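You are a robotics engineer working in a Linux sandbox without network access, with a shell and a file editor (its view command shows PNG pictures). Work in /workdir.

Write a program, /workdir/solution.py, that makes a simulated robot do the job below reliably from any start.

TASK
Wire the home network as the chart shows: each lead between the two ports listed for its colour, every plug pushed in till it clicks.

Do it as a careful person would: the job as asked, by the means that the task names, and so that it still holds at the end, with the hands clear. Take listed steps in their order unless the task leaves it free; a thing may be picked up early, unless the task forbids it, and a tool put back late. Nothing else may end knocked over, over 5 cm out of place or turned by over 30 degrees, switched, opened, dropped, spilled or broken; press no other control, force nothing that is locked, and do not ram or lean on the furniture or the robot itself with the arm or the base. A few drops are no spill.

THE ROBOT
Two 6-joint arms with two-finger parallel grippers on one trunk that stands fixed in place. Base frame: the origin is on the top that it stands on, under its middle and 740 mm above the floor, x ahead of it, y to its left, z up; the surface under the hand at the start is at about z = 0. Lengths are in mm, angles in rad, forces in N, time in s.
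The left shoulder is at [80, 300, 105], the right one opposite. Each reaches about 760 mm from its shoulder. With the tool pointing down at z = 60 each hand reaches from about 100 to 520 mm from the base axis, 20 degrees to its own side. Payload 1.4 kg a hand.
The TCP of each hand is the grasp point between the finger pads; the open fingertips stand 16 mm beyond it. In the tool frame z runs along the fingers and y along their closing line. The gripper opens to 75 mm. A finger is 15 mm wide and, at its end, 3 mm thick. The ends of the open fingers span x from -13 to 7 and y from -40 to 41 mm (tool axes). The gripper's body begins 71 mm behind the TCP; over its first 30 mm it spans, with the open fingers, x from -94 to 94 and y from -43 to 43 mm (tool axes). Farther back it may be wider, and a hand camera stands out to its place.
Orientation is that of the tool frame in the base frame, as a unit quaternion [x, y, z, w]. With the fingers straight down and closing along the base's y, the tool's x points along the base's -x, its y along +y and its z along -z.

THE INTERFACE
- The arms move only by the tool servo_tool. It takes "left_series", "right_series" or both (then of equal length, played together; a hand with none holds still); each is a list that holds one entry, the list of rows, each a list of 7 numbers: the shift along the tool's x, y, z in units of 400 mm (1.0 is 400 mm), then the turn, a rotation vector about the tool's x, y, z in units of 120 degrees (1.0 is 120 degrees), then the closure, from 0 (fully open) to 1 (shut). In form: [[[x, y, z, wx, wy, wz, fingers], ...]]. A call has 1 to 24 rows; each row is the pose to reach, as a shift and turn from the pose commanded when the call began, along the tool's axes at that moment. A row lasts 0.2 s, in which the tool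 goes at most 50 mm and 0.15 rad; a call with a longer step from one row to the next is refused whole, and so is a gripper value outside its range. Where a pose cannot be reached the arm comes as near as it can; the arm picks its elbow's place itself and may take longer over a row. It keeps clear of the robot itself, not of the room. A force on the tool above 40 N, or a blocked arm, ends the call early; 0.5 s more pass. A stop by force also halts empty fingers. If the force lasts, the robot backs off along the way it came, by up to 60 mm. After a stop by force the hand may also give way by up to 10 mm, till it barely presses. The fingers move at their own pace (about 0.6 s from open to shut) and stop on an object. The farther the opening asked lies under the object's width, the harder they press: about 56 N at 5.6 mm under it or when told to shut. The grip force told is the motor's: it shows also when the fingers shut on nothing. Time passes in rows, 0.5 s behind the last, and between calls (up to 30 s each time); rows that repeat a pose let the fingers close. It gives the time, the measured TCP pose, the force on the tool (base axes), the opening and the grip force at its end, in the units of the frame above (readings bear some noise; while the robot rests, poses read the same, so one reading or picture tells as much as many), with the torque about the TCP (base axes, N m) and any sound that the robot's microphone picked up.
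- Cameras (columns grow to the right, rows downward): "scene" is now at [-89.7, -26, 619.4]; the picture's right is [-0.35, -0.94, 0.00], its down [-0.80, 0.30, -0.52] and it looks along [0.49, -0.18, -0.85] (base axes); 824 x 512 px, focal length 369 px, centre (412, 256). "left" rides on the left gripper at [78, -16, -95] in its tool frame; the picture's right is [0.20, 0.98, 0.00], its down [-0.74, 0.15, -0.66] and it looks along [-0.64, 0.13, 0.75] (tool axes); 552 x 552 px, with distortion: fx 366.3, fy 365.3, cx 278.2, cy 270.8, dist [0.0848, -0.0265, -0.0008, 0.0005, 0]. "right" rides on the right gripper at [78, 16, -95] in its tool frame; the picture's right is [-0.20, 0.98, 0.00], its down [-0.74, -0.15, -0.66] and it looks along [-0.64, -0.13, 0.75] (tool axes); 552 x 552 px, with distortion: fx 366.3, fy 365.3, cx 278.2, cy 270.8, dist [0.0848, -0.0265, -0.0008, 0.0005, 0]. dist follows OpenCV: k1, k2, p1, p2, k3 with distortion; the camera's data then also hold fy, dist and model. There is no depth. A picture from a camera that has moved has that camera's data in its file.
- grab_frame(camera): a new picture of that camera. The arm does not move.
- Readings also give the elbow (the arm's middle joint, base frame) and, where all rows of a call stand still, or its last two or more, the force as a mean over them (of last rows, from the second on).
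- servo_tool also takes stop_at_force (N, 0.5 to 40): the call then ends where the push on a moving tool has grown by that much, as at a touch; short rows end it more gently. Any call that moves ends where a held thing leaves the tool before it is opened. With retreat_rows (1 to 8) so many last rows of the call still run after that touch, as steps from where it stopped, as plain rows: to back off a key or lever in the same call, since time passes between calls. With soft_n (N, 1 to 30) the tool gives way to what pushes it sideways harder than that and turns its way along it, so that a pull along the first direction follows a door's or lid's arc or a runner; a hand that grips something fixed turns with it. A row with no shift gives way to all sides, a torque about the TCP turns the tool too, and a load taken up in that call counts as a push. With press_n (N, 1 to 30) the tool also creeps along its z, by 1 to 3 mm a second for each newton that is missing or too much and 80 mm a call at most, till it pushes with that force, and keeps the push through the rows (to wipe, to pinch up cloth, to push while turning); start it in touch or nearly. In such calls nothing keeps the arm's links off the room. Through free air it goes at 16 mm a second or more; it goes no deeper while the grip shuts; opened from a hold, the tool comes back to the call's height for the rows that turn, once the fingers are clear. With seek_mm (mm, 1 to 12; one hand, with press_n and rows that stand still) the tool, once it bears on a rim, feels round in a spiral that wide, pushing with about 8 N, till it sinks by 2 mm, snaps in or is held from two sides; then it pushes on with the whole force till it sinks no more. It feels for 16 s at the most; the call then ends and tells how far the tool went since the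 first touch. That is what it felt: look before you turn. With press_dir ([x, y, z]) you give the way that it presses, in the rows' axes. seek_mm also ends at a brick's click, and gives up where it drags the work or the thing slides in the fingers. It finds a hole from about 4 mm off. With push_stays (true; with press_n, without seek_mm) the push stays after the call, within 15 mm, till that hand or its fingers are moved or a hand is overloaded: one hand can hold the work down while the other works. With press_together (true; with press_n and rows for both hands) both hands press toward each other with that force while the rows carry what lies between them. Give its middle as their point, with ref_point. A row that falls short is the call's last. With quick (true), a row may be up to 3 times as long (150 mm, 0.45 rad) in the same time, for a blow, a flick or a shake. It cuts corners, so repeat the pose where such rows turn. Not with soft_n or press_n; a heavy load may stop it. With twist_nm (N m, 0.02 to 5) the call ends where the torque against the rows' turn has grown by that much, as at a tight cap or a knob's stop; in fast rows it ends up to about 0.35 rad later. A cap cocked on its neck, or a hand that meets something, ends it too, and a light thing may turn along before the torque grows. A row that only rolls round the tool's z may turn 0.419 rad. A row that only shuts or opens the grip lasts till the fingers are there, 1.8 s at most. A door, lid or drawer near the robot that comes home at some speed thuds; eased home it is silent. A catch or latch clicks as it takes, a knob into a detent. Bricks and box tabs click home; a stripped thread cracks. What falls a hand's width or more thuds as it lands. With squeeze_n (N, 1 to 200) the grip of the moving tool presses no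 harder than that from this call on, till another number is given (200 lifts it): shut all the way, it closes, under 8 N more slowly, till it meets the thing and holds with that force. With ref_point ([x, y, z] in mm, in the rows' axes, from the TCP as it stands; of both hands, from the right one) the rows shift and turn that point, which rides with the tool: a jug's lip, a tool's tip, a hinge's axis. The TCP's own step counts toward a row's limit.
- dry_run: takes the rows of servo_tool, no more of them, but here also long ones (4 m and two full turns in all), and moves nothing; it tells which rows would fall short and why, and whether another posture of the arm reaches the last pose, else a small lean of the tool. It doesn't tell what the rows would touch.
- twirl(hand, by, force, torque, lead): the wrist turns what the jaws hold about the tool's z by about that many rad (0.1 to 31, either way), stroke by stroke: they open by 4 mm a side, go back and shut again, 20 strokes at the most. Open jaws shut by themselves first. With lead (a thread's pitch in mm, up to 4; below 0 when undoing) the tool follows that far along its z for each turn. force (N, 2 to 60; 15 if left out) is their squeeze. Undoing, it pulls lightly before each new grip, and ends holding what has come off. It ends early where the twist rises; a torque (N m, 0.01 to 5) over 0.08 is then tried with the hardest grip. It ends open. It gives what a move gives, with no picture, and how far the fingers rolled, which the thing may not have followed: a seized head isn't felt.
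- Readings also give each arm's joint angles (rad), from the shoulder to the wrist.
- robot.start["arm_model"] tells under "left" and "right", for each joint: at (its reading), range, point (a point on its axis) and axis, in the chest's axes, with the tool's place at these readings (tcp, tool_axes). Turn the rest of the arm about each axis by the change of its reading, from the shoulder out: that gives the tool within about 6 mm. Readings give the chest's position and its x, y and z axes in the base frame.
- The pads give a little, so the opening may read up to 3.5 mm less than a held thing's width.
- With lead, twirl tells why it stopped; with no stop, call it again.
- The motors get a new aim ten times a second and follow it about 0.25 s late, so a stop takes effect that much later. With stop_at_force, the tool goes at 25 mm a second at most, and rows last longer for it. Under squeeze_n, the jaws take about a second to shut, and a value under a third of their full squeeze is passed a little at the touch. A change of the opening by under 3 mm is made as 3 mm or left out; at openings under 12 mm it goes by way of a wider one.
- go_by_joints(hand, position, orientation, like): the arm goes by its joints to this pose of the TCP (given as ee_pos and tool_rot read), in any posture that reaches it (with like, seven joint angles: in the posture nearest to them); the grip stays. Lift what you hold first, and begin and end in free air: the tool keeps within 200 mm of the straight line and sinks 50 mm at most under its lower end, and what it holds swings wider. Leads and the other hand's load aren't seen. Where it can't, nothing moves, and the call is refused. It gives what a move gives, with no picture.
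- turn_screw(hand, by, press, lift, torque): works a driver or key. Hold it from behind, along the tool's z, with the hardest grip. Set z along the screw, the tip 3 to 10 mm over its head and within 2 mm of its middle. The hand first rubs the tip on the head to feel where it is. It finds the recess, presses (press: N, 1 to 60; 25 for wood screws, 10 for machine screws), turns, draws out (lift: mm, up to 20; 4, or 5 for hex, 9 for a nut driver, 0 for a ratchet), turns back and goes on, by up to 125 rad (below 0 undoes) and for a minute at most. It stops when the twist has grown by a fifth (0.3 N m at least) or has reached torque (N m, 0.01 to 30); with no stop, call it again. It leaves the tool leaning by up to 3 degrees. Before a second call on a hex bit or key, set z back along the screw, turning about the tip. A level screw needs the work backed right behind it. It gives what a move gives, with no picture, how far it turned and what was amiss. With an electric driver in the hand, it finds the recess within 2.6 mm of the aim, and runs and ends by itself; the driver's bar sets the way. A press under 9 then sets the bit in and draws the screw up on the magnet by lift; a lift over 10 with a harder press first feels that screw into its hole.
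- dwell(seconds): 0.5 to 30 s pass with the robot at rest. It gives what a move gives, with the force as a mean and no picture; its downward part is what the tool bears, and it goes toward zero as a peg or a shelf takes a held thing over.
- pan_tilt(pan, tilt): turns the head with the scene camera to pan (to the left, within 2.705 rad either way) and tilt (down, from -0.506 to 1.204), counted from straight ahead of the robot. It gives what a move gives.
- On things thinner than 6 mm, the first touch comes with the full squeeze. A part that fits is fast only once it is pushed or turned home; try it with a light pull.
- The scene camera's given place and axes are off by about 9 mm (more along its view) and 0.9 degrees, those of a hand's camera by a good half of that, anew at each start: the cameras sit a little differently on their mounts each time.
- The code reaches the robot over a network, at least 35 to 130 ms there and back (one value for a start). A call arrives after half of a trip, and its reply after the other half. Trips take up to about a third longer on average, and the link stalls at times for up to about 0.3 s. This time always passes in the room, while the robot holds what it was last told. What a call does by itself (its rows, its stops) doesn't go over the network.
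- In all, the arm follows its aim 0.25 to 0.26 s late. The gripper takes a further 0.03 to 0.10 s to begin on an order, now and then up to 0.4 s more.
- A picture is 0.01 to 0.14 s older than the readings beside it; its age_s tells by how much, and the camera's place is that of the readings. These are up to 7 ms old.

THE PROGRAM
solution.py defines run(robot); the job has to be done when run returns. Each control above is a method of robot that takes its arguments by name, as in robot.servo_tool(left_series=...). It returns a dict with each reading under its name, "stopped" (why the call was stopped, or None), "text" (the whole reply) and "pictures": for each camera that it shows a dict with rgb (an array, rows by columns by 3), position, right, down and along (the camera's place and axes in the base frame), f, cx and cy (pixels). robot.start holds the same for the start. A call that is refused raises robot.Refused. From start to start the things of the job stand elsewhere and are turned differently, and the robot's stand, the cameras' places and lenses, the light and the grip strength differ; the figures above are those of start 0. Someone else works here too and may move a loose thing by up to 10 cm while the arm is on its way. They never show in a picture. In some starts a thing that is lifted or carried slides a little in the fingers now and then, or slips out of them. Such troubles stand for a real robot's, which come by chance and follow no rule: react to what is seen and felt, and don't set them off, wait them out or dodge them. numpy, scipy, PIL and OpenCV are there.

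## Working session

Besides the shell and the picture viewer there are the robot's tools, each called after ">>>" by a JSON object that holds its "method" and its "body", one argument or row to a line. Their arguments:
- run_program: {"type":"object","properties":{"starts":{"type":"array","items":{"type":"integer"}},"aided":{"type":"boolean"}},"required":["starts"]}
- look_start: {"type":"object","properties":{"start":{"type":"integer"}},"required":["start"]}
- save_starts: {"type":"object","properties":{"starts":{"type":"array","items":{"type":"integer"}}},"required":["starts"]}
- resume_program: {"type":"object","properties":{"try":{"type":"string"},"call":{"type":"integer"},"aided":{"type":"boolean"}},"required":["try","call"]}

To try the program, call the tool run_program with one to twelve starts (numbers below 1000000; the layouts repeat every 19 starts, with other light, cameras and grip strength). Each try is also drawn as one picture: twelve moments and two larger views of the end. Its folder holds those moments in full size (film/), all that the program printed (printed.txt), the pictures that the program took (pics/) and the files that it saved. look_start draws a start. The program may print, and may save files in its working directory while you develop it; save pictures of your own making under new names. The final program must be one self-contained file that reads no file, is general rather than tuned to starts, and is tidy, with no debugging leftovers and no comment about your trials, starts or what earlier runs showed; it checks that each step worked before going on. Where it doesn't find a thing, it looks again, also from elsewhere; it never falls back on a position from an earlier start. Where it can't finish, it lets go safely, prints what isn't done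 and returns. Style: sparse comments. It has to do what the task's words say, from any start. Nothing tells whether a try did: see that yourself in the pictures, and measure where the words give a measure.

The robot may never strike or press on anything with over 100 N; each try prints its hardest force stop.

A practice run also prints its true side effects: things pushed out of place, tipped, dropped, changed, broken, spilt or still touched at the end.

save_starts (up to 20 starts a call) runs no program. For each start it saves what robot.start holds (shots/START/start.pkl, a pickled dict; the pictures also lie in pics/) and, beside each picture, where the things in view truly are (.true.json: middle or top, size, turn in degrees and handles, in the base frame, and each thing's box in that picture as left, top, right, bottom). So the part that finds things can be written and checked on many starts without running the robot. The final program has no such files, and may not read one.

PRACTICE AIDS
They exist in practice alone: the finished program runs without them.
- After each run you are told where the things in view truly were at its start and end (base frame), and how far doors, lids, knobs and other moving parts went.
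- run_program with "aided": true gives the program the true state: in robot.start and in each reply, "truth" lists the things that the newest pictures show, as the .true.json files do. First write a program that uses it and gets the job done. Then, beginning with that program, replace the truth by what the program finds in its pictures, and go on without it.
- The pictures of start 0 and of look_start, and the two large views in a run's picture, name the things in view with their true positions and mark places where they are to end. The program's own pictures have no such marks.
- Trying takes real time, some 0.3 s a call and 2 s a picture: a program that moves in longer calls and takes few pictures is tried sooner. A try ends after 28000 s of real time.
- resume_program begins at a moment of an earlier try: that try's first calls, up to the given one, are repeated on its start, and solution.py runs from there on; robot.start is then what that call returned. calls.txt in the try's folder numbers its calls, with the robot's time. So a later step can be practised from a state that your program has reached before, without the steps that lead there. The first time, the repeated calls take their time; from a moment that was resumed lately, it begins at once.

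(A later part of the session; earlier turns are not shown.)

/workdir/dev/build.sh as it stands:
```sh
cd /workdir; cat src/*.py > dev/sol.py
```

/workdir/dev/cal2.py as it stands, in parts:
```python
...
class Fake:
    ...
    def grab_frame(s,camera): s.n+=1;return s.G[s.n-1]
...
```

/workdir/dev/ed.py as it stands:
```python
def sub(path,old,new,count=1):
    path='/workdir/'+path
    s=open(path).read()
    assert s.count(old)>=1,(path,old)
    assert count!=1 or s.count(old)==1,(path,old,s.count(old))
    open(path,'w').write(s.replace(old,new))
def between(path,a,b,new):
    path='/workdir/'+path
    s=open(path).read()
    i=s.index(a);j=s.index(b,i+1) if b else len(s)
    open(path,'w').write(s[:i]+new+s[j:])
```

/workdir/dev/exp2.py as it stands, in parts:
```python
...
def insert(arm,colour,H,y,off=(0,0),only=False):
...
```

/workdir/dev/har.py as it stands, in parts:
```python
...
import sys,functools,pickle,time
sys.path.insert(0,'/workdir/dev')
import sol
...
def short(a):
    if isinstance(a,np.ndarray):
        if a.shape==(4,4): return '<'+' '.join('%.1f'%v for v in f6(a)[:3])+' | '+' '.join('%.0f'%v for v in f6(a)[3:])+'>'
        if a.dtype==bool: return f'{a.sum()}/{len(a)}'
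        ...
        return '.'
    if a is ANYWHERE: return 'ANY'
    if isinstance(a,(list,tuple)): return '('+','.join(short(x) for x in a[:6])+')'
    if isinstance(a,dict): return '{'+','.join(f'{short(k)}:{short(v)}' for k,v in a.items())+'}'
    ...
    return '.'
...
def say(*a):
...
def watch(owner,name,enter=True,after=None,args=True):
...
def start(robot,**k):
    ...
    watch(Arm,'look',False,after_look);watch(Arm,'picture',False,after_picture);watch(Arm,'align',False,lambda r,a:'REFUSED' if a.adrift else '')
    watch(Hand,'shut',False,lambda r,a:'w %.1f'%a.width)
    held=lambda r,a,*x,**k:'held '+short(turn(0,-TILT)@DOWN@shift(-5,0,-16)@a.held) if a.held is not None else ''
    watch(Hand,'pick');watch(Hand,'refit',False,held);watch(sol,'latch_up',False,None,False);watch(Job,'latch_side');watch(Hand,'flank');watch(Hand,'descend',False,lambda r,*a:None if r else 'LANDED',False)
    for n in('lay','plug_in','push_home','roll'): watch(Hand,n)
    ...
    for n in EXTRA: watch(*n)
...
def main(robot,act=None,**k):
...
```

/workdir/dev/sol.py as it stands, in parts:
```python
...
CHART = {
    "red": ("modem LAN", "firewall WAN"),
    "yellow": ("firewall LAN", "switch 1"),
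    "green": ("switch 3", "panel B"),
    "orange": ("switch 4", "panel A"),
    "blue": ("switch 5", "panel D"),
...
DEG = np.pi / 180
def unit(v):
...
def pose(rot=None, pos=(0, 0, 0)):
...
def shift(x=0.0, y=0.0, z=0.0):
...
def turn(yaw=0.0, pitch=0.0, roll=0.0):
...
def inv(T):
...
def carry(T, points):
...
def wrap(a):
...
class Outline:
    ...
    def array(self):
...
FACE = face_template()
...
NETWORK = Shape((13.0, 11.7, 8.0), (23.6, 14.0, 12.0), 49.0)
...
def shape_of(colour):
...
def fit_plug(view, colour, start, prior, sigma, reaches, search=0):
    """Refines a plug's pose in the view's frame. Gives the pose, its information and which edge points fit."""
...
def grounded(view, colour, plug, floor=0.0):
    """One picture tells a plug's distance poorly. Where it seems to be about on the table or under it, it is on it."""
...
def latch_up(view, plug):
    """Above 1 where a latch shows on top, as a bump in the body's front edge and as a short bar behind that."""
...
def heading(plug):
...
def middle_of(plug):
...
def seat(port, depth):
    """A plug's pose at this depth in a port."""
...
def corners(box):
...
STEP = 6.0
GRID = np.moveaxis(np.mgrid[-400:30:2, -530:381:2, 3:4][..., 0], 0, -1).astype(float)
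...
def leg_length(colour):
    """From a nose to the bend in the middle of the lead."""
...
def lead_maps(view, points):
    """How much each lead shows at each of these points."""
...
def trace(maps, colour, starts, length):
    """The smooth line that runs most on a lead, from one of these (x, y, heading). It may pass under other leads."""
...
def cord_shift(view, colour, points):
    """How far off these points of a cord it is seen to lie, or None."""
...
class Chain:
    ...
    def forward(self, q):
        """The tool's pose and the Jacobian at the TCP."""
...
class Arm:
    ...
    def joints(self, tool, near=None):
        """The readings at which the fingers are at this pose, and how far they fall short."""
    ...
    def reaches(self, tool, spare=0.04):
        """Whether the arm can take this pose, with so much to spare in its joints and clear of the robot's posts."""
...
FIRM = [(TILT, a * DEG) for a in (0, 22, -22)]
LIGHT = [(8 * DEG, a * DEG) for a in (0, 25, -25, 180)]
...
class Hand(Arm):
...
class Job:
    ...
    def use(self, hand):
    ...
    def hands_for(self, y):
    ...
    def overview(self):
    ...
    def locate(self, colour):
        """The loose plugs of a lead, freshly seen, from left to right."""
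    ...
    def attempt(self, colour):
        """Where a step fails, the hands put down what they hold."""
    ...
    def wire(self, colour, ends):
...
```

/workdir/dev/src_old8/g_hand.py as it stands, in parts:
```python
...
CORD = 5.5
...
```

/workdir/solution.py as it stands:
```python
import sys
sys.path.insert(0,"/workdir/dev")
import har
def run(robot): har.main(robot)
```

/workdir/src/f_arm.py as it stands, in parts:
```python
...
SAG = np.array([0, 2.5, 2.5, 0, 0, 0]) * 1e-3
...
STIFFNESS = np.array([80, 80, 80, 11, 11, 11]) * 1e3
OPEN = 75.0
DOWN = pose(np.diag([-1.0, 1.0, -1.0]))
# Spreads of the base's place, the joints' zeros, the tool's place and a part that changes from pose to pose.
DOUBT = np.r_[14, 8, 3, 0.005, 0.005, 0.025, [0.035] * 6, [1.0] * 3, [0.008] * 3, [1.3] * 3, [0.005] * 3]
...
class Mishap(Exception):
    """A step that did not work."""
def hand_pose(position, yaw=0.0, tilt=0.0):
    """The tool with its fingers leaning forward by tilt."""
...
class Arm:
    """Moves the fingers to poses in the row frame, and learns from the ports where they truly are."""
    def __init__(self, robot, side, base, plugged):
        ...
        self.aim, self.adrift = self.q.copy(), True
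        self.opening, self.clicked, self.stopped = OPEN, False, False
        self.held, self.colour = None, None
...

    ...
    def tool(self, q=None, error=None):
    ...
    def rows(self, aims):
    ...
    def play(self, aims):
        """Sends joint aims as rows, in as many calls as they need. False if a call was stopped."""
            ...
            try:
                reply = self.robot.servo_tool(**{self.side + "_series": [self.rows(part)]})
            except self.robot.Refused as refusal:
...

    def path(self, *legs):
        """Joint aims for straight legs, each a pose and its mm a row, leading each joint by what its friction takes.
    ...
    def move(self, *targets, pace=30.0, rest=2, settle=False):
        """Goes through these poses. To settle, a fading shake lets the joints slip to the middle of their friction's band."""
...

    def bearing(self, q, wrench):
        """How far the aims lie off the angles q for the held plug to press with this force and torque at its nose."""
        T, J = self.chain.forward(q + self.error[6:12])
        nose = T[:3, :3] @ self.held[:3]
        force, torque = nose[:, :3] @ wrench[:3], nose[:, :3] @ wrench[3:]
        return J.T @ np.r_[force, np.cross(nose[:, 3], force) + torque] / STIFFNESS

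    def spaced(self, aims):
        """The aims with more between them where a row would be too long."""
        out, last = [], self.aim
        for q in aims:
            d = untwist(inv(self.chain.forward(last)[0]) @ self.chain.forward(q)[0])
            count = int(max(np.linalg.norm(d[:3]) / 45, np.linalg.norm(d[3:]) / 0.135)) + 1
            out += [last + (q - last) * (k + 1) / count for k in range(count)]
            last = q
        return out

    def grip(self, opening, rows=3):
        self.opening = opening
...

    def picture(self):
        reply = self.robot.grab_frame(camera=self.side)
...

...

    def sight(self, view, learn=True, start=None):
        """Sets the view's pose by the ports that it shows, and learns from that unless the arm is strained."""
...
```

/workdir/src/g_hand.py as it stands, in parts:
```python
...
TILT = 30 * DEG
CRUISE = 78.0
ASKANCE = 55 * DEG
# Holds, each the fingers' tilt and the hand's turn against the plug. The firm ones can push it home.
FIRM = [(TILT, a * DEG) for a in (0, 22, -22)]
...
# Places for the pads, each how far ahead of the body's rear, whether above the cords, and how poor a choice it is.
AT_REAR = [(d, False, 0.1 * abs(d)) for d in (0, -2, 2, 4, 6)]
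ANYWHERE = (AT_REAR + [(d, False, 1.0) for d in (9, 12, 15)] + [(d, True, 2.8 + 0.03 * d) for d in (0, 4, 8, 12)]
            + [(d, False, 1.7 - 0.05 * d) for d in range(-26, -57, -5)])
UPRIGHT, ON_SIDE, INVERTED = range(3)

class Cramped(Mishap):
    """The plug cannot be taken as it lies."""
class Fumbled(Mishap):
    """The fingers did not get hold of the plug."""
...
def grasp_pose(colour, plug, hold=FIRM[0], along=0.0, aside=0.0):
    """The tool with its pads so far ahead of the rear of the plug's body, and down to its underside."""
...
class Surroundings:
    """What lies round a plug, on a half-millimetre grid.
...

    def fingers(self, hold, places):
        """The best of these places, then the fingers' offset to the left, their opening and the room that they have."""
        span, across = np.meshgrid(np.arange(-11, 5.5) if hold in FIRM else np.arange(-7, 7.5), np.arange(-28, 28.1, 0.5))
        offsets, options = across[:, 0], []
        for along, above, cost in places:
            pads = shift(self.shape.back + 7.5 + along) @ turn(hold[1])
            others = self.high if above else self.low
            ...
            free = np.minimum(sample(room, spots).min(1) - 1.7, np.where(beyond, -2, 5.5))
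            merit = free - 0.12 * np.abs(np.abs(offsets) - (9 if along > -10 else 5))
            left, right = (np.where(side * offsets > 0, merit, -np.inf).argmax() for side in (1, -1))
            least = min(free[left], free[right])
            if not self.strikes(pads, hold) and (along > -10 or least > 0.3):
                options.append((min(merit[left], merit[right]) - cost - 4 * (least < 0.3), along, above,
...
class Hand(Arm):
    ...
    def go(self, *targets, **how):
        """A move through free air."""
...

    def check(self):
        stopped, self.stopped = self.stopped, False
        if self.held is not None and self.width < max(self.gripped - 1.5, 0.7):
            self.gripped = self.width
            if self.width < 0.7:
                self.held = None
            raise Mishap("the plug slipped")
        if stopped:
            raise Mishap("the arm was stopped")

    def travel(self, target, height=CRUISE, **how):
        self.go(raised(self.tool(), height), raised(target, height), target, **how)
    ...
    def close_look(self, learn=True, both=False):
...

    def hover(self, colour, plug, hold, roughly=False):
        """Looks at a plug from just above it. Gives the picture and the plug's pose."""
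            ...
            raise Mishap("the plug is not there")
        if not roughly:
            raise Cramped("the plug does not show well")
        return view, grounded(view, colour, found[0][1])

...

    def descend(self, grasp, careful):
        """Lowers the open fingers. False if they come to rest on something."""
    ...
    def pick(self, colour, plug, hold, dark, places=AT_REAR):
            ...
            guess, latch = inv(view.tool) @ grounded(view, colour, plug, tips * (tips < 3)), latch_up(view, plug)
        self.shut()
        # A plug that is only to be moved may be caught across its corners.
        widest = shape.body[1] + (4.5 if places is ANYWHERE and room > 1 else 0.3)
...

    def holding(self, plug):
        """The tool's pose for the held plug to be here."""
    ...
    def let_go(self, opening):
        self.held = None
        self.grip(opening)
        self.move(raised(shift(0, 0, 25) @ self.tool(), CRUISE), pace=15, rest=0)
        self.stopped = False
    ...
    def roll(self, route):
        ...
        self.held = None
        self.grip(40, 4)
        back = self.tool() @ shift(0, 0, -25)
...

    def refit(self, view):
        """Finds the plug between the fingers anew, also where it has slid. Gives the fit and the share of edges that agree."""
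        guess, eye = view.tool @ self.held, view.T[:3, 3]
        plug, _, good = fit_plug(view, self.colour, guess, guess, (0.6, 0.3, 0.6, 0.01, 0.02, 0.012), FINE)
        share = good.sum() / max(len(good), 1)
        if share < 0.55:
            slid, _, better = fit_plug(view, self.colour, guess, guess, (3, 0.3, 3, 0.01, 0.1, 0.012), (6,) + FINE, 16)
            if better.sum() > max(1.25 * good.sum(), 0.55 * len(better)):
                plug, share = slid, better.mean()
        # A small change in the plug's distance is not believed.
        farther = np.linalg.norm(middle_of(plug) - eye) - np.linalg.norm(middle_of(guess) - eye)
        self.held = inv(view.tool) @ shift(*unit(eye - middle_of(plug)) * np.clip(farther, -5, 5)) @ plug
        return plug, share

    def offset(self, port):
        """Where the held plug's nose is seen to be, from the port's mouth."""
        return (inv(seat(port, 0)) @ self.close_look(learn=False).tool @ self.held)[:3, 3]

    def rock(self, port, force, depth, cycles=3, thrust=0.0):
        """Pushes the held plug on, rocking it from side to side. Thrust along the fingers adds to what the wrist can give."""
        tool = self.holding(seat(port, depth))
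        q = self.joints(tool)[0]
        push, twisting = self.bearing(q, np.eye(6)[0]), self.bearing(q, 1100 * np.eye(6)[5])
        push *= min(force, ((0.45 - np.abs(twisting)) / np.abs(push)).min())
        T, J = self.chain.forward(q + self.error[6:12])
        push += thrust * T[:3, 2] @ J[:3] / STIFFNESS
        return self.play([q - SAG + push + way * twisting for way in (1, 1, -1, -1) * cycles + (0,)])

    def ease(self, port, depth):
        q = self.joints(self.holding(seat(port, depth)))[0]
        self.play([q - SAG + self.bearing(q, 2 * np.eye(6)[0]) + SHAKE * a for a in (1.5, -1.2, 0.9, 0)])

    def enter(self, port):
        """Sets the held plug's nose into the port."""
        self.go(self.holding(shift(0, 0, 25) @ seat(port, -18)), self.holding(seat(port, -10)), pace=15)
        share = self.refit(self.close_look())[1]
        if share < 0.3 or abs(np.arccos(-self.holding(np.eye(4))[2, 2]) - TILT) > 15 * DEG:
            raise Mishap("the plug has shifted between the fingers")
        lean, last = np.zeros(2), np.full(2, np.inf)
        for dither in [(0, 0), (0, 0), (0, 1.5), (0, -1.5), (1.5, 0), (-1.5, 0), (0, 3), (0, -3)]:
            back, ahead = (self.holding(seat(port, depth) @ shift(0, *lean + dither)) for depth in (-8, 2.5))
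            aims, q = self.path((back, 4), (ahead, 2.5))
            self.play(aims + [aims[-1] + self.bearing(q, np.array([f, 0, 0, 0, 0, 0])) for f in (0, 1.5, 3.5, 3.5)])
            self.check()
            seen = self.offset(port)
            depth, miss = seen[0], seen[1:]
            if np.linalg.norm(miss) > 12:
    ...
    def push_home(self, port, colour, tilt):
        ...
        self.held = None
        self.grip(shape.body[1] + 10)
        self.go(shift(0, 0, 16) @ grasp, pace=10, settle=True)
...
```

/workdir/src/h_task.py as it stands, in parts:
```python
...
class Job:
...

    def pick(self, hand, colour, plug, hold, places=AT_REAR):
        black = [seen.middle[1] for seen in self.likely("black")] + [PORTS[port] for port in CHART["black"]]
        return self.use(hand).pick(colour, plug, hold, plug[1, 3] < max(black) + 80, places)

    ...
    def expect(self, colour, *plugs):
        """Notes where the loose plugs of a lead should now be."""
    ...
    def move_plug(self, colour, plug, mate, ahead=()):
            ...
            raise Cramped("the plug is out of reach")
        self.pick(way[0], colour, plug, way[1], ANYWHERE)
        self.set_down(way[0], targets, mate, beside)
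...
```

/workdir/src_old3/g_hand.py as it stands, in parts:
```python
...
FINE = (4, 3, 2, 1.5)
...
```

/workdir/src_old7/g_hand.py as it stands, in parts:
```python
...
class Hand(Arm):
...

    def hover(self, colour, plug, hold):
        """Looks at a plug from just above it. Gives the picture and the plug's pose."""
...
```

View /workdir/v/m.png

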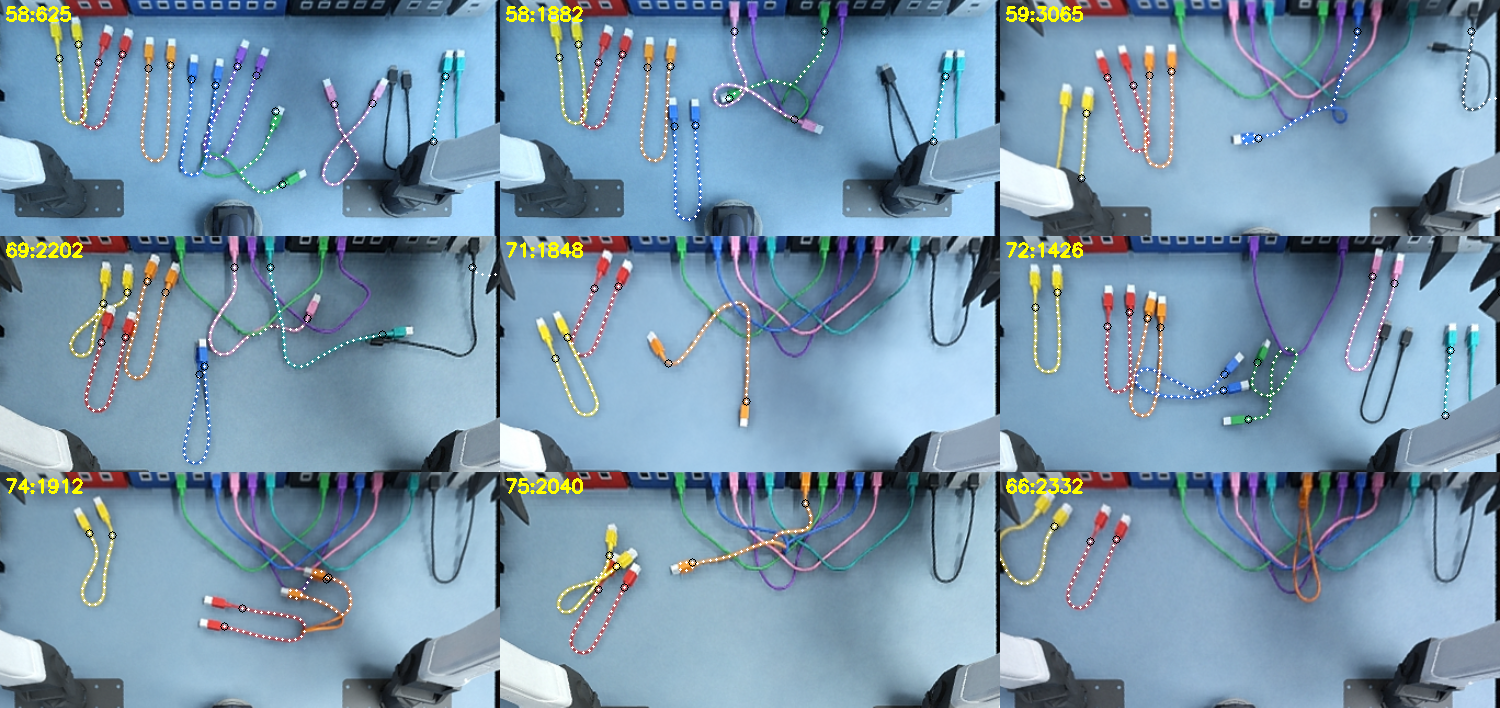

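```bash
cd /workdir; cp -r src dev/src_old9; cat > /tmp/e1.py <<'EOF'
import sys; sys.path.insert(0,'/workdir/dev')
from ed import *
F='src/f_arm.py'
sub(F,'''OPEN = 75.0
''','''OPEN = 75.0
GENTLE, SNUG, FULL = 4, 20, 200
''')
sub(F,"self.opening, self.clicked, self.stopped = OPEN, False, False","self.opening, self.squeeze, self.clicked, self.stopped = OPEN, FULL, False, False")
sub(F,'''reply = self.robot.servo_tool(**{self.side + "_series": [self.rows(part)]})''','''reply = self.robot.servo_tool(squeeze_n=FULL if self.opening else self.squeeze,
                                              **{self.side + "_series": [self.rows(part)]})''')
between(F,"    def bearing(self","    def spaced",'''    def bearing(self, q, wrench):
        """How far the aims lie off the angles q for the held plug to press with this force and torque at its nose."""
        T, J = self.chain.forward(q + self.error[6:12])
        nose = T[:3, :3] @ self.held[:3]
        force, torque = nose[:, :3] @ wrench[:3], nose[:, :3] @ wrench[3:]
        return J.T @ np.r_[force, np.cross(nose[:, 3], force) + torque] / STIFFNESS

    def bear_down(self, force):
        """Presses the fingertips down for a moment."""
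        aims, q = self.path((shift(0, 0, -6) @ self.tool(), 4))
        T, J = self.chain.forward(q + self.error[6:12])
        push = J.T @ np.r_[0, 0, -force, np.cross(16 * T[:3, 2], (0, 0, -force))] / STIFFNESS
        self.play(aims + [aims[-1] + share * push for share in (0.4, 0.7, 1, 1, 1, 0.4)] + [q - SAG])

''')
between(F,"    def grip(self","    def picture",'''    def spread(self, opening):
        self.opening = opening
        self.play([self.aim] * 3)

    def shut(self, squeeze):
        self.opening, self.squeeze = 0, squeeze
        self.play([self.aim] * 5)
        for _ in range(6):
            before = self.width
            if not self.play([self.aim]) or self.width > before - 0.3:
                break

''')
sub(F,'''    def sight(self, view''','''    def tips(self):
        """How high the fingertips are."""
        return carry(self.tool(), (5, 0, 16))[2]

    def feel_table(self):
        """Learns from the fingertips resting on the table."""
        H, spread = self.expect()
        up = self.tool()[2, :3]
        h = np.r_[up, np.cross((5, 0, 16), up)]
        gain = self.doubt @ H.T @ h / (h @ spread @ h + 0.5)
        self.error = self.error - gain * self.tips()
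        self.doubt = self.doubt - np.outer(gain, h @ H @ self.doubt)

    def sight(self, view''')
G='src/g_hand.py'
between(G,"AT_REAR = ","UPRIGHT, ON_SIDE",'''PLACES = [(d, False, 0.1 * abs(d)) for d in (0, -2, 2, 4, 6, 9, 12, 15)] + [(d, True, 2.8 + 0.05 * d) for d in (0, 4, 8, 12)]
''')
sub(G,'''    def fingers(self, hold, places):
        """The best of these places,''','''    def fingers(self, hold):
        """The best place for the pads,''')
sub(G,"in places:\n            pads","in PLACES:\n            pads")
sub(G,"(9 if along > -10 else 5)","9")
sub(G," and (along > -10 or least > 0.3)","")
between(G,"    def check(self","    def travel",'''    def check(self):
        stopped, self.stopped = self.stopped, False
        if self.held is not None and self.width < max(self.gripped - 3, 0.7):
            self.gripped = self.width
            if self.width < 0.7:
                self.held = None
            raise Mishap("the plug slipped")
        if stopped:
            raise Mishap("the arm was stopped")

''')
sub(G,"def hover(self, colour, plug, hold, roughly=False):","def hover(self, colour, plug, hold):")
sub(G,'''        if not roughly:
            raise Cramped("the plug does not show well")
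''','')
between(G,"    def descend(self","    def holding",'''    def fumble(self, reason):
        self.let_go(min(self.width + 10, 30))
        raise Fumbled(reason)

    def descend(self, grasp, careful, deeper):
        """Lowers the open fingers, aiming so much deeper. False if they come to rest well above the grasp."""
        if careful or abs((inv(grasp) @ self.tool())[1, 3]) > 3:
            self.go(shift(0, 0, 24) @ grasp, pace=8, settle=True)
        self.move(shift(0, 0, 20) @ grasp, shift(0, 0, -deeper) @ grasp, pace=6)
        if self.stopped or self.tool()[2, 3] > grasp[2, 3] + 20:
            self.fumble("the fingers met something")
        return self.tool()[2, 3] < grasp[2, 3] + max(7.5, 3 - deeper)

    def pick(self, colour, plug, hold, dark):
        """Takes hold of a plug. Tells which way up it lies."""
        self.opening = 32
        view, plug = self.hover(colour, plug, hold)
        around = Surroundings(view, colour, plug, self.plugged, dark)
        along, above, aside, opening, room = around.fingers(hold)
        self.opening, self.covered = opening if room > -1 else opening + 3, around.covered
        plug = self.tool() @ inv(view.tool) @ plug
        for dodge in np.array([0, 1.8, -1.8]) * np.copysign(1, aside):
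            if self.descend(grasp_pose(colour, plug, hold, along, aside - dodge), room < 3.5 or dodge, -CORD if above else 7):
                break
        plug = inv(self.tool()) @ plug
        if not above and room > 1.5 and middle_of(self.tool() @ plug)[2] < 7.5 and self.tips() < 5:
            self.feel_table()
        return self.close_on(colour, self.tool() @ plug, along, above)

    def close_on(self, colour, plug, along, above=False):
        """Shuts the fingers on the plug that lies between them."""
        shape, view = shape_of(colour), self.close_look(learn=False, both=True)
        plug = view.tool @ inv(self.tool()) @ plug
        plug = fit_plug(view, colour, plug, plug, (2, 2, 2, 0.03, 0.02, 0.04), (6,) + FINE, 10)[0]
        latch = latch_up(view, plug)
        plug, view.T = self.tool() @ inv(view.tool) @ plug, self.tool() @ self.mount
        plug = grounded(view, colour, plug)
        pivot = shift(shape.back + 7.5 + along)
        ahead = unit(-self.tool()[:3, 0] * (1, 1, 0))
        off = np.clip(((plug @ pivot)[:3, 3] - carry(self.tool(), (5, 0, 16))) @ ahead - 5, -8, 8)
        if abs(off) > 3:
            self.go(shift(0, 0, 2.5) @ self.tool(), shift(*off * ahead) @ self.tool(), pace=4)
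        elif not above:
            self.play([self.q - SAG])
        self.clasp(shape, above)
        # The jaws centre the plug and square it to themselves.
        guess = inv(self.tool()) @ plug @ pivot
        axis, across = unit(guess[:3, 0] * (1, 0, 1)), np.array([0, np.sign(guess[1, 1]), 0])
        guess = pose(np.array([axis, across, np.cross(axis, across)]).T, guess[:3, 3] * (1, 0, 1))
        self.held, self.colour, self.gripped = guess @ inv(pivot), colour, self.width
        view = self.close_look(learn=False)
        latch += latch_up(view, self.refit(view)[0])
        if not -1.6 < self.width - shape.body[1] < 0.6:
            return ON_SIDE
        return INVERTED if latch < 2 and shape is NETWORK else UPRIGHT

    def clasp(self, shape, above):
        """Shuts the fingers gently, higher up if they catch a cord as well or a tipped plug's corners.

        Sliding down the plug's sides, they set it square.
        """
        opening, step = self.opening, 3.0 if above else 7.0
        for tries in range(4, -1, -1):
            self.shut(GENTLE)
            if above and shape.body[2] - 1.5 < self.width < np.hypot(*shape.body[1:]):
                self.bear_down(10)
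            wide, narrow = self.width > shape.body[1] + 0.9, self.width < shape.body[2] - 1.5
            if self.stopped or not tries or not (wide or narrow):
                break
            self.spread(max(opening, self.width + 4))
            self.go(shift(0, 0, step if wide else -step) @ self.tool(), pace=3)
            above, step = True, 3.0
        if not self.stopped:
            self.shut(SNUG)
        if self.stopped or not shape.body[2] - 2 < self.width < np.hypot(*shape.body[1:]):
            self.fumble("the grip missed")

    def pinch(self, colour, points, yaw):
        """Takes a cord at the middle one of these points."""
        middle = points[len(points) // 2]
        self.opening = 36
        self.travel(hand_pose((*middle[:2], 45), yaw), settle=True)
        view = self.close_look(both=True)
        moved = cord_shift(view, colour, points)
        if moved is None:
            raise Mishap("the cord is not there")
        self.opening = 16
        self.descend(self.tool() @ inv(view.tool) @ hand_pose((*(middle + moved)[:2], 16), yaw), True, 7)
        self.play([self.q - SAG])
        self.shut(SNUG)
        if self.stopped or not 1.5 < self.width < 7:
            self.fumble("the grip missed")
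        self.colour, self.gripped = colour, 0.0

''')
sub(G,"        self.grip(opening)\n","        self.spread(opening)\n")
sub(G,"self.grip(40, 4)","self.spread(40)")
sub(G,"self.grip(shape.body[1] + 10)","self.spread(shape.body[1] + 10)")
sub(G,'''        self.shut()
        self.held, self.colour = inv''','''        self.shut(SNUG)
        self.squeeze, self.gripped = FULL, self.width
        self.held, self.colour = inv''')
between(G,"    def refit(self","    def rock",'''    def refit(self, view):
        """Finds the plug between the fingers anew, also where it has slid. Gives the fit and the share of edges that agree."""
        guess = view.tool @ self.held
        plug, _, good = fit_plug(view, self.colour, guess, guess, (0.8, 0.3, 0.8, 0.01, 0.02, 0.012), FINE)
        if good.sum() < 0.7 * len(good):
            slid, _, better = fit_plug(view, self.colour, guess, guess, (3, 0.3, 3, 0.01, 0.1, 0.012), (6,) + FINE, 16)
            if better.sum() > max(1.15 * good.sum(), 0.5 * len(better)):
                plug, good = slid, better
        self.held = inv(view.tool) @ plug
        return plug, good.sum() / max(len(good), 1)

    def offset(self, port):
        """Where the held plug's nose is seen to be, from the port's mouth."""
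        return (inv(seat(port, 0)) @ self.close_look(learn=False).tool @ self.held)[:3, 3]

    def prod(self, port, aside, start=-8):
        """Brings the nose against the device, so far to the left of the port and above it."""
        back, ahead = (self.holding(seat(port, depth) @ shift(0, *aside)) for depth in (start, 2.5))
        aims, q = self.path((back, 4), (ahead, 2.5))
        self.play(aims + [aims[-1] + self.bearing(q, force * np.eye(6)[0]) for force in (0, 1.5, 3.5, 3.5)])
        self.check()
        return self.offset(port)

    def gauge(self, port):
        """Touches the face above the port, which tells how far from the camera the nose is."""
        depth = self.prod(port, (0, 14), -14)[0]
        ray = self.tool()[:3, :3] @ unit(self.held[:3, 3] - self.mount[:3, 3])
        self.held = shift(*np.clip(FACE - depth, -12, 12) / ray[0] * ray @ self.tool()[:3, :3]) @ self.held
        self.go(self.holding(shift(0, 0, 14) @ seat(port, -9)), self.holding(seat(port, -9)), pace=6, rest=0)

''')
between(G,"    def enter(self","            depth, miss = seen",'''    def enter(self, port):
        """Sets the held plug's nose into the port."""
        self.squeeze = FULL
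        self.go(self.holding(shift(0, 0, 30) @ seat(port, -20)), self.holding(shift(0, 0, 14) @ seat(port, -15)), pace=15)
        share = self.refit(self.close_look())[1]
        if share < 0.3 or abs(np.arccos(-self.holding(np.eye(4))[2, 2]) - TILT) > 15 * DEG:
            raise Mishap("the plug has shifted between the fingers")
        self.gauge(port)
        lean, last = np.zeros(2), np.full(2, np.inf)
        for dither in [(0, 0), (0, 0), (0, 1.5), (0, -1.5), (1.5, 0), (-1.5, 0), (0, 3), (0, -3)]:
            seen = self.prod(port, lean + dither)
''')
sub(G,"CRUISE = 78.0\n","CRUISE = 78.0\nFACE = 0.5\n")
T='src/h_task.py'
sub(T,"def pick(self, hand, colour, plug, hold, places=AT_REAR):","def pick(self, hand, colour, plug, hold):")
sub(T,"max(black) + 80, places)","max(black) + 80)")
sub(T,"way[1], ANYWHERE)","way[1])")
H='dev/har.py'
sub(H,"    if a is ANYWHERE: return 'ANY'\n","")
sub(H,"watch(Hand,'shut',False,lambda r,a:'w %.1f'%a.width)","watch(Arm,'shut',False,lambda r,a,s:'w %.1f z %.1f'%(a.width,a.tips()));watch(Arm,'bear_down',False,lambda r,a,s:'w %.1f z %.1f'%(a.width,a.tips()));watch(Hand,'pinch');watch(sol,'cord_shift',False)\n    ft=Arm.feel_table\n    def feel(a): z=a.tips();ft(a);say('table %.1f -> %.1f'%(z,a.tips()))\n    Arm.feel_table=feel")
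sub(H,"watch(Hand,'pick');","watch(Hand,'pick');watch(Hand,'gauge',False,held);")
EOF
python3 /tmp/e1.py; sh dev/build.sh; grep -n "turn_over" runs/03[1-5]*/trace.txt | grep -v -- "->" | cut -c1-150 | head -30; cat dev/x35.py
```

```text
runs/032_start13/trace.txt:12: 218   46   turn_over L (0.52,0.00) red <-19.7 177.4 3.5 | 0 2 4> <-35.5 126.8 4.7 | -22 -4 8> 1
runs/032_start13/trace.txt:15: 224   50   turn_over MISHAP no room to roll the plug
runs/032_start13/trace.txt:37: 280   89   turn_over L (0.52,0.00) red <-22.5 210.1 -2.6 | 5 5 3> <-39.3 127.9 3.3 | -26 -2 6> 1
runs/032_start13/trace.txt:40: 286   93   turn_over MISHAP no room to roll the plug
runs/032_start22/trace.txt:24: 295   81   turn_over R (0.52,0.38) orange <-23.4 75.4 5.7 | -17 -1 1> <-20.2 116.0 10.1 | 12 -7 -0> 2
runs/032_start22/trace.txt:25: 297   85   turn_over MISHAP no room to roll the plug
runs/032_start22/trace.txt:47: 363  136   turn_over R (0.52,0.00) orange <-22.7 47.5 5.2 | -4 -1 0> <-34.2 111.2 7.4 | 28 -3 0> 2
runs/032_start22/trace.txt:48: 365  140   turn_over MISHAP no room to roll the plug
runs/032_start22/trace.txt:70: 429  183   turn_over R (0.52,0.00) orange <-22.4 22.8 5.4 | -2 -1 1> <-44.2 103.1 5.8 | 38 -2 0> 2
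runs/032_start22/trace.txt:71: 431  187   turn_over MISHAP no room to roll the plug
runs/032_start22/trace.txt:93: 495  230   turn_over R (0.52,0.00) orange <-24.9 23.2 5.7 | -0 -0 0> <-46.5 98.8 5.7 | 40 -2 -0> 2
runs/032_start22/trace.txt:94: 497  234   turn_over MISHAP no room to roll the plug
runs/032_start22/trace.txt:116: 563  278   turn_over R (0.52,0.00) orange <-24.1 24.6 5.5 | 0 -0 1> <-45.5 96.6 5.8 | 41 -2 -0> 2
runs/032_start22/trace.txt:117: 565  281   turn_over MISHAP no room to roll the plug
runs/032_start22/trace.txt:139: 630  325   turn_over R (0.52,0.00) orange <-23.3 23.3 5.3 | -0 -0 1> <-43.6 94.8 6.0 | 40 -2 -0> 2
runs/032_start22/trace.txt:140: 632  329   turn_over MISHAP no room to roll the plug
runs/032_start22/trace.txt:162: 696  375   turn_over R (0.52,0.00) orange <-23.8 22.2 5.5 | -1 -0 0> <-42.3 91.9 5.9 | 39 -2 -0> 2
runs/032_start22/trace.txt:163: 698  379   turn_over MISHAP no room to roll the plug
runs/032_start22/trace.txt:185: 762  423   turn_over R (0.52,0.00) orange <-24.0 22.7 5.1 | -0 -0 1> <-40.2 89.4 5.6 | 37 -2 -0> 2
runs/032_start22/trace.txt:186: 764  426   turn_over MISHAP no room to roll the plug
runs/032_start22/trace.txt:208: 827  469   turn_over R (0.52,0.00) orange <-23.7 22.7 5.4 | -0 -0 1> <-38.9 87.4 5.8 | 37 -2 -0> 2
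runs/032_start22/trace.txt:209: 829  473   turn_over MISHAP no room to roll the plug
runs/032_start22/trace.txt:231: 893  516   turn_over R (0.52,0.00) orange <-24.1 24.6 5.4 | 0 -0 -0> <-37.8 85.0 6.2 | 35 -2 -0> 2
runs/032_start22/trace.txt:232: 895  519   turn_over MISHAP no room to roll the plug
runs/032_start22/trace.txt:254: 959  566   turn_over R (0.52,0.00) orange <-24.0 22.5 5.3 | -0 0 1> <-37.0 83.2 5.9 | 36 -2 -0> 2
runs/032_start22/trace.txt:255: 961  569   turn_over MISHAP no room to roll the plug
runs/032_start22/trace.txt:277:1022  613   turn_over R (0.52,0.00) orange <-23.8 22.1 5.4 | -0 0 0> <-35.7 80.9 5.8 | 34 -2 0> 2
runs/032_start22/trace.txt:278:1024  616   turn_over MISHAP no room to roll the plug
runs/032_start22/trace.txt:300:1086  664   turn_over R (0.52,0.00) orange <-24.2 22.5 5.5 | 0 1 0> <-40.9 78.3 6.4 | 37 -2 -1> 2
runs/032_start22/trace.txt:301:1088  668   turn_over MISHAP no room to roll the plug
import har
from har import *
def act(job):
    h=job.hands[1];r=job.robot
    def survey(tag):
        res=[]
        for x,y,yaw in [(-80,-400,0),(-60,-100,30),(-160,-200,-40),(-40,-300,10),(-150,-50,70)]:
            h.move(hand_pose((x,y,70),yaw*DEG,TILT),settle=True)
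            d=h.chain.forward(h.aim+SAG)[0]@inv(h.chain.forward(h.q)[0]);p=h.chain.forward(h.q)[0][:3,3]
            res.append(np.r_[carry(d,p)-p,untwist(d)[3:]*1000])
        print(tag);print(np.round(res,1))
    def sync():
        T=h.chain.forward(h.aim)[0];t=r.last['clock'];q=h.q.copy()
        like=np.zeros(7);like[JOINTS]=h.aim
        rep=r.go_by_joints(hand='right',position=T[:3,3].tolist(),orientation=Rotation.from_matrix(T[:3,:3]).as_quat().tolist(),like=like.tolist())
        h.note(rep);print('sync',rep['clock']-t,rep['stopped'],np.round((h.q-q)*1000),np.round((h.aim-h.q)/LAG,1),[k for k in rep if k[:4] not in('left','righ')])
    survey('initial');sync();survey('synced')
    h.move(hand_pose((-150,-300,90),0,TILT))
    sh=h.base[:3,:3]@h.chain.points[0]+h.base[:3,3]
    try: h.move(hand_pose((sh[0]+170,sh[1],40),0,TILT))
    except Mishap as e: print(e)
    print(r.last['text'][-420:-130])
    h.move(hand_pose((-100,-300,90),0,TILT))
    survey('after short');sync();survey('synced')
def run(robot): har.main(robot,act)
```

```bash
cd /workdir; cat > dev/x38.py <<'EOF'
import har
from har import *
ROWS={0:(504,1),1:(407,42),2:(445,107),3:(503,39),4:(410,146),5:(434,45),6:(441,135),7:(434,47),8:(490,113),9:(453,33),10:(457,47),11:(492,99),12:(505,85),13:(457,53),14:(484,58),15:(493,11),16:(493,58),17:(449,39),18:(494,98)}
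def snap(job,tag):
    job.robot.grab_frame(camera='scene');say('SNAP',tag)
def cord(job,colour):
    job.overview()
    maps,length=lead_maps(job.scene,GRID),2*leg_length(colour)-45
    ends=[seat(p,17) for p in CHART[colour] if p in job.plugged] or [s.plug for s in job.loose[colour][:2]]
    lines=[trace(maps,colour,np.array([(*carry(T,(-45,y,0))[:2],heading(T)+np.pi) for y in range(-12,13,2)]),length) for T in ends]
    return max(lines,key=len)
def lies(job,colour):
    for P in job.locate(colour):
        with job.attempt(colour):
            ways=job.ways(colour,P,FIRM+LIGHT,P[1,3])
            if ways:
                h,hold=ways[0];lie=job.pick(h,colour,P,hold);say('LIE',colour,lie);h.let_go(h.width+10)
def rehang(job,colour,flip):
    line=cord(job,colour);L=leg_length(colour);k0=round((L-45)/STEP)
    k=min(range(k0-5,k0+6),key=lambda k:np.linalg.norm(line[k+4]-line[k-4]))
    d=line[k+2]-line[k-2];inw=(line[k+6]+line[k-6])/2-line[k];a=np.arctan2(d[1],d[0]);hd=a+np.pi/2*np.sign(np.cross(d,inw)[2])
    say('apex',k,k0,short(line[k]),'%.0f %.0f'%(a/DEG,hd/DEG))
    opts=[(h,wrap(y)) for h in job.hands_for(line[k,1]) for y in(a,a+np.pi) if h.reaches(hand_pose((*line[k,:2],16),y)) and h.reaches(hand_pose((*line[k,:2],70),y))]
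    if not opts: say('apex out of reach');return
    h,yaw=opts[0];job.use(h).pinch(colour,line[k-3:k+4],yaw);h.held=np.eye(4)
    top=L+45;start=line[k,:2]
    spots=sorted([(x,y) for x in range(-200,-59,10) for y in range(-100,300,10)],key=lambda p:np.hypot(p[0]+60,2*(p[1]-start[1])))
    far=next(p for p in spots if h.reaches(hand_pose((*p,top),yaw)));far=np.array(far,float);say('hang at',short(far))
    for f in(0.33,0.66,1):
        h.go(hand_pose((*(start+f*f*(far-start)),16+f*(top-16)),yaw),pace=20);snap(job,'lift')
    want=yaw-wrap(hd)
    if flip:
        q=h.joints(h.tool())[0];s=np.sign((h.joints(hand_pose((*far,top),yaw+0.03))[0]-q)[5]);want+=-np.pi*np.sign(q[5])*s
    for _ in range(20):
        if h.reaches(hand_pose((*far,top),want)): break
        want+=0.05*np.sign(yaw-want)
    h.go(*[hand_pose((*far,top),yaw+f*(want-yaw)) for f in(0.33,0.66,1)],pace=20,rest=8);snap(job,'turned')
    for t in np.array([30,60,90])*DEG:
        ps=[hand_pose((far[0]-(L-25)*np.sin(u)**1.5,far[1],19+(top-35)*(1-u/np.pi*2)**0.8),want) for u in(t-15*DEG,t-1e-6)]
        ps=[p for p in ps if h.reaches(p,0)] or [shift(0,0,ps[-1][2,3]-h.tool()[2,3])@h.tool()]
        h.go(*ps,pace=16);snap(job,'lay')
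    h.let_go(16)
def actA(colour,flips):
    def act(job):
        job.overview();lies(job,colour)
        for flip in flips:
            with job.attempt(colour): rehang(job,colour,flip)
            job.overview();lies(job,colour)
    return act
def jam(job,colour,roll,squeeze,force):
    P=job.locate(colour)[0];h,hold=job.ways(colour,P,FIRM,P[1,3])[0];job.use(h);h.opening=32
    view,P=h.hover(colour,P,hold);P=h.tool()@inv(view.tool)@P
    G=grasp_pose(colour,P,(20*DEG,0.0));R_=P@turn(0,0,roll*DEG)@inv(P)
    h.opening=24;h.go(shift(0,0,25)@R_@G,pace=10);h.go(shift(0,0,3.5)@R_@G,pace=4);h.shut(squeeze)
    h.go(shift(0,0,25)@R_@G,shift(0,0,25)@G,shift(0,0,7)@G,pace=8);h.close_look(learn=False);say('JAM',roll,'w %.1f'%h.width)
    h.bear_down(force);h.close_look(learn=False);h.let_go(26)
def actB(job):
    job.overview()
    for roll,sq,f in((15,4,10),(-25,4,10),(32,4,10),(-25,2,6),(25,8,14)):
        with job.attempt('orange'): jam(job,'orange',roll,sq,f)
    allp=list(PLACES);job.staged|=set(CHART)
    PLACES[:]=[p for p in allp if p[1]]
    job.wire('red',2)
    bd=Hand.bear_down;Hand.bear_down=lambda *a:None
    job.wire('blue',2);job.wire('teal',1)
    Hand.bear_down=bd;PLACES[:]=allp
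    job.wire('black',2);job.wire('purple',2)
def run(robot):
    t=[e for e in robot.start['truth'] if 'switch' in str(e).lower()] if isinstance(robot.start['truth'],list) else robot.start['truth']
    def act(job):
        o=inv(job.base)[:2,3];print('row at',o)
        if o[0]>475: actA('orange',(0,1,1))(job)
        elif o[1]<90: actA('red',(0,0,1))(job)
        else: actB(job)
    har.main(robot,act,limit=900)
EOF
printf 'import sys\nsys.path.insert(0,"/workdir/dev")\nfrom x38 import run\n' > solution.py; sed -i '/^    t=\[e for e/d' dev/x38.py; cd dev; python3 -c "import x38"
```

```text
(no output)
```

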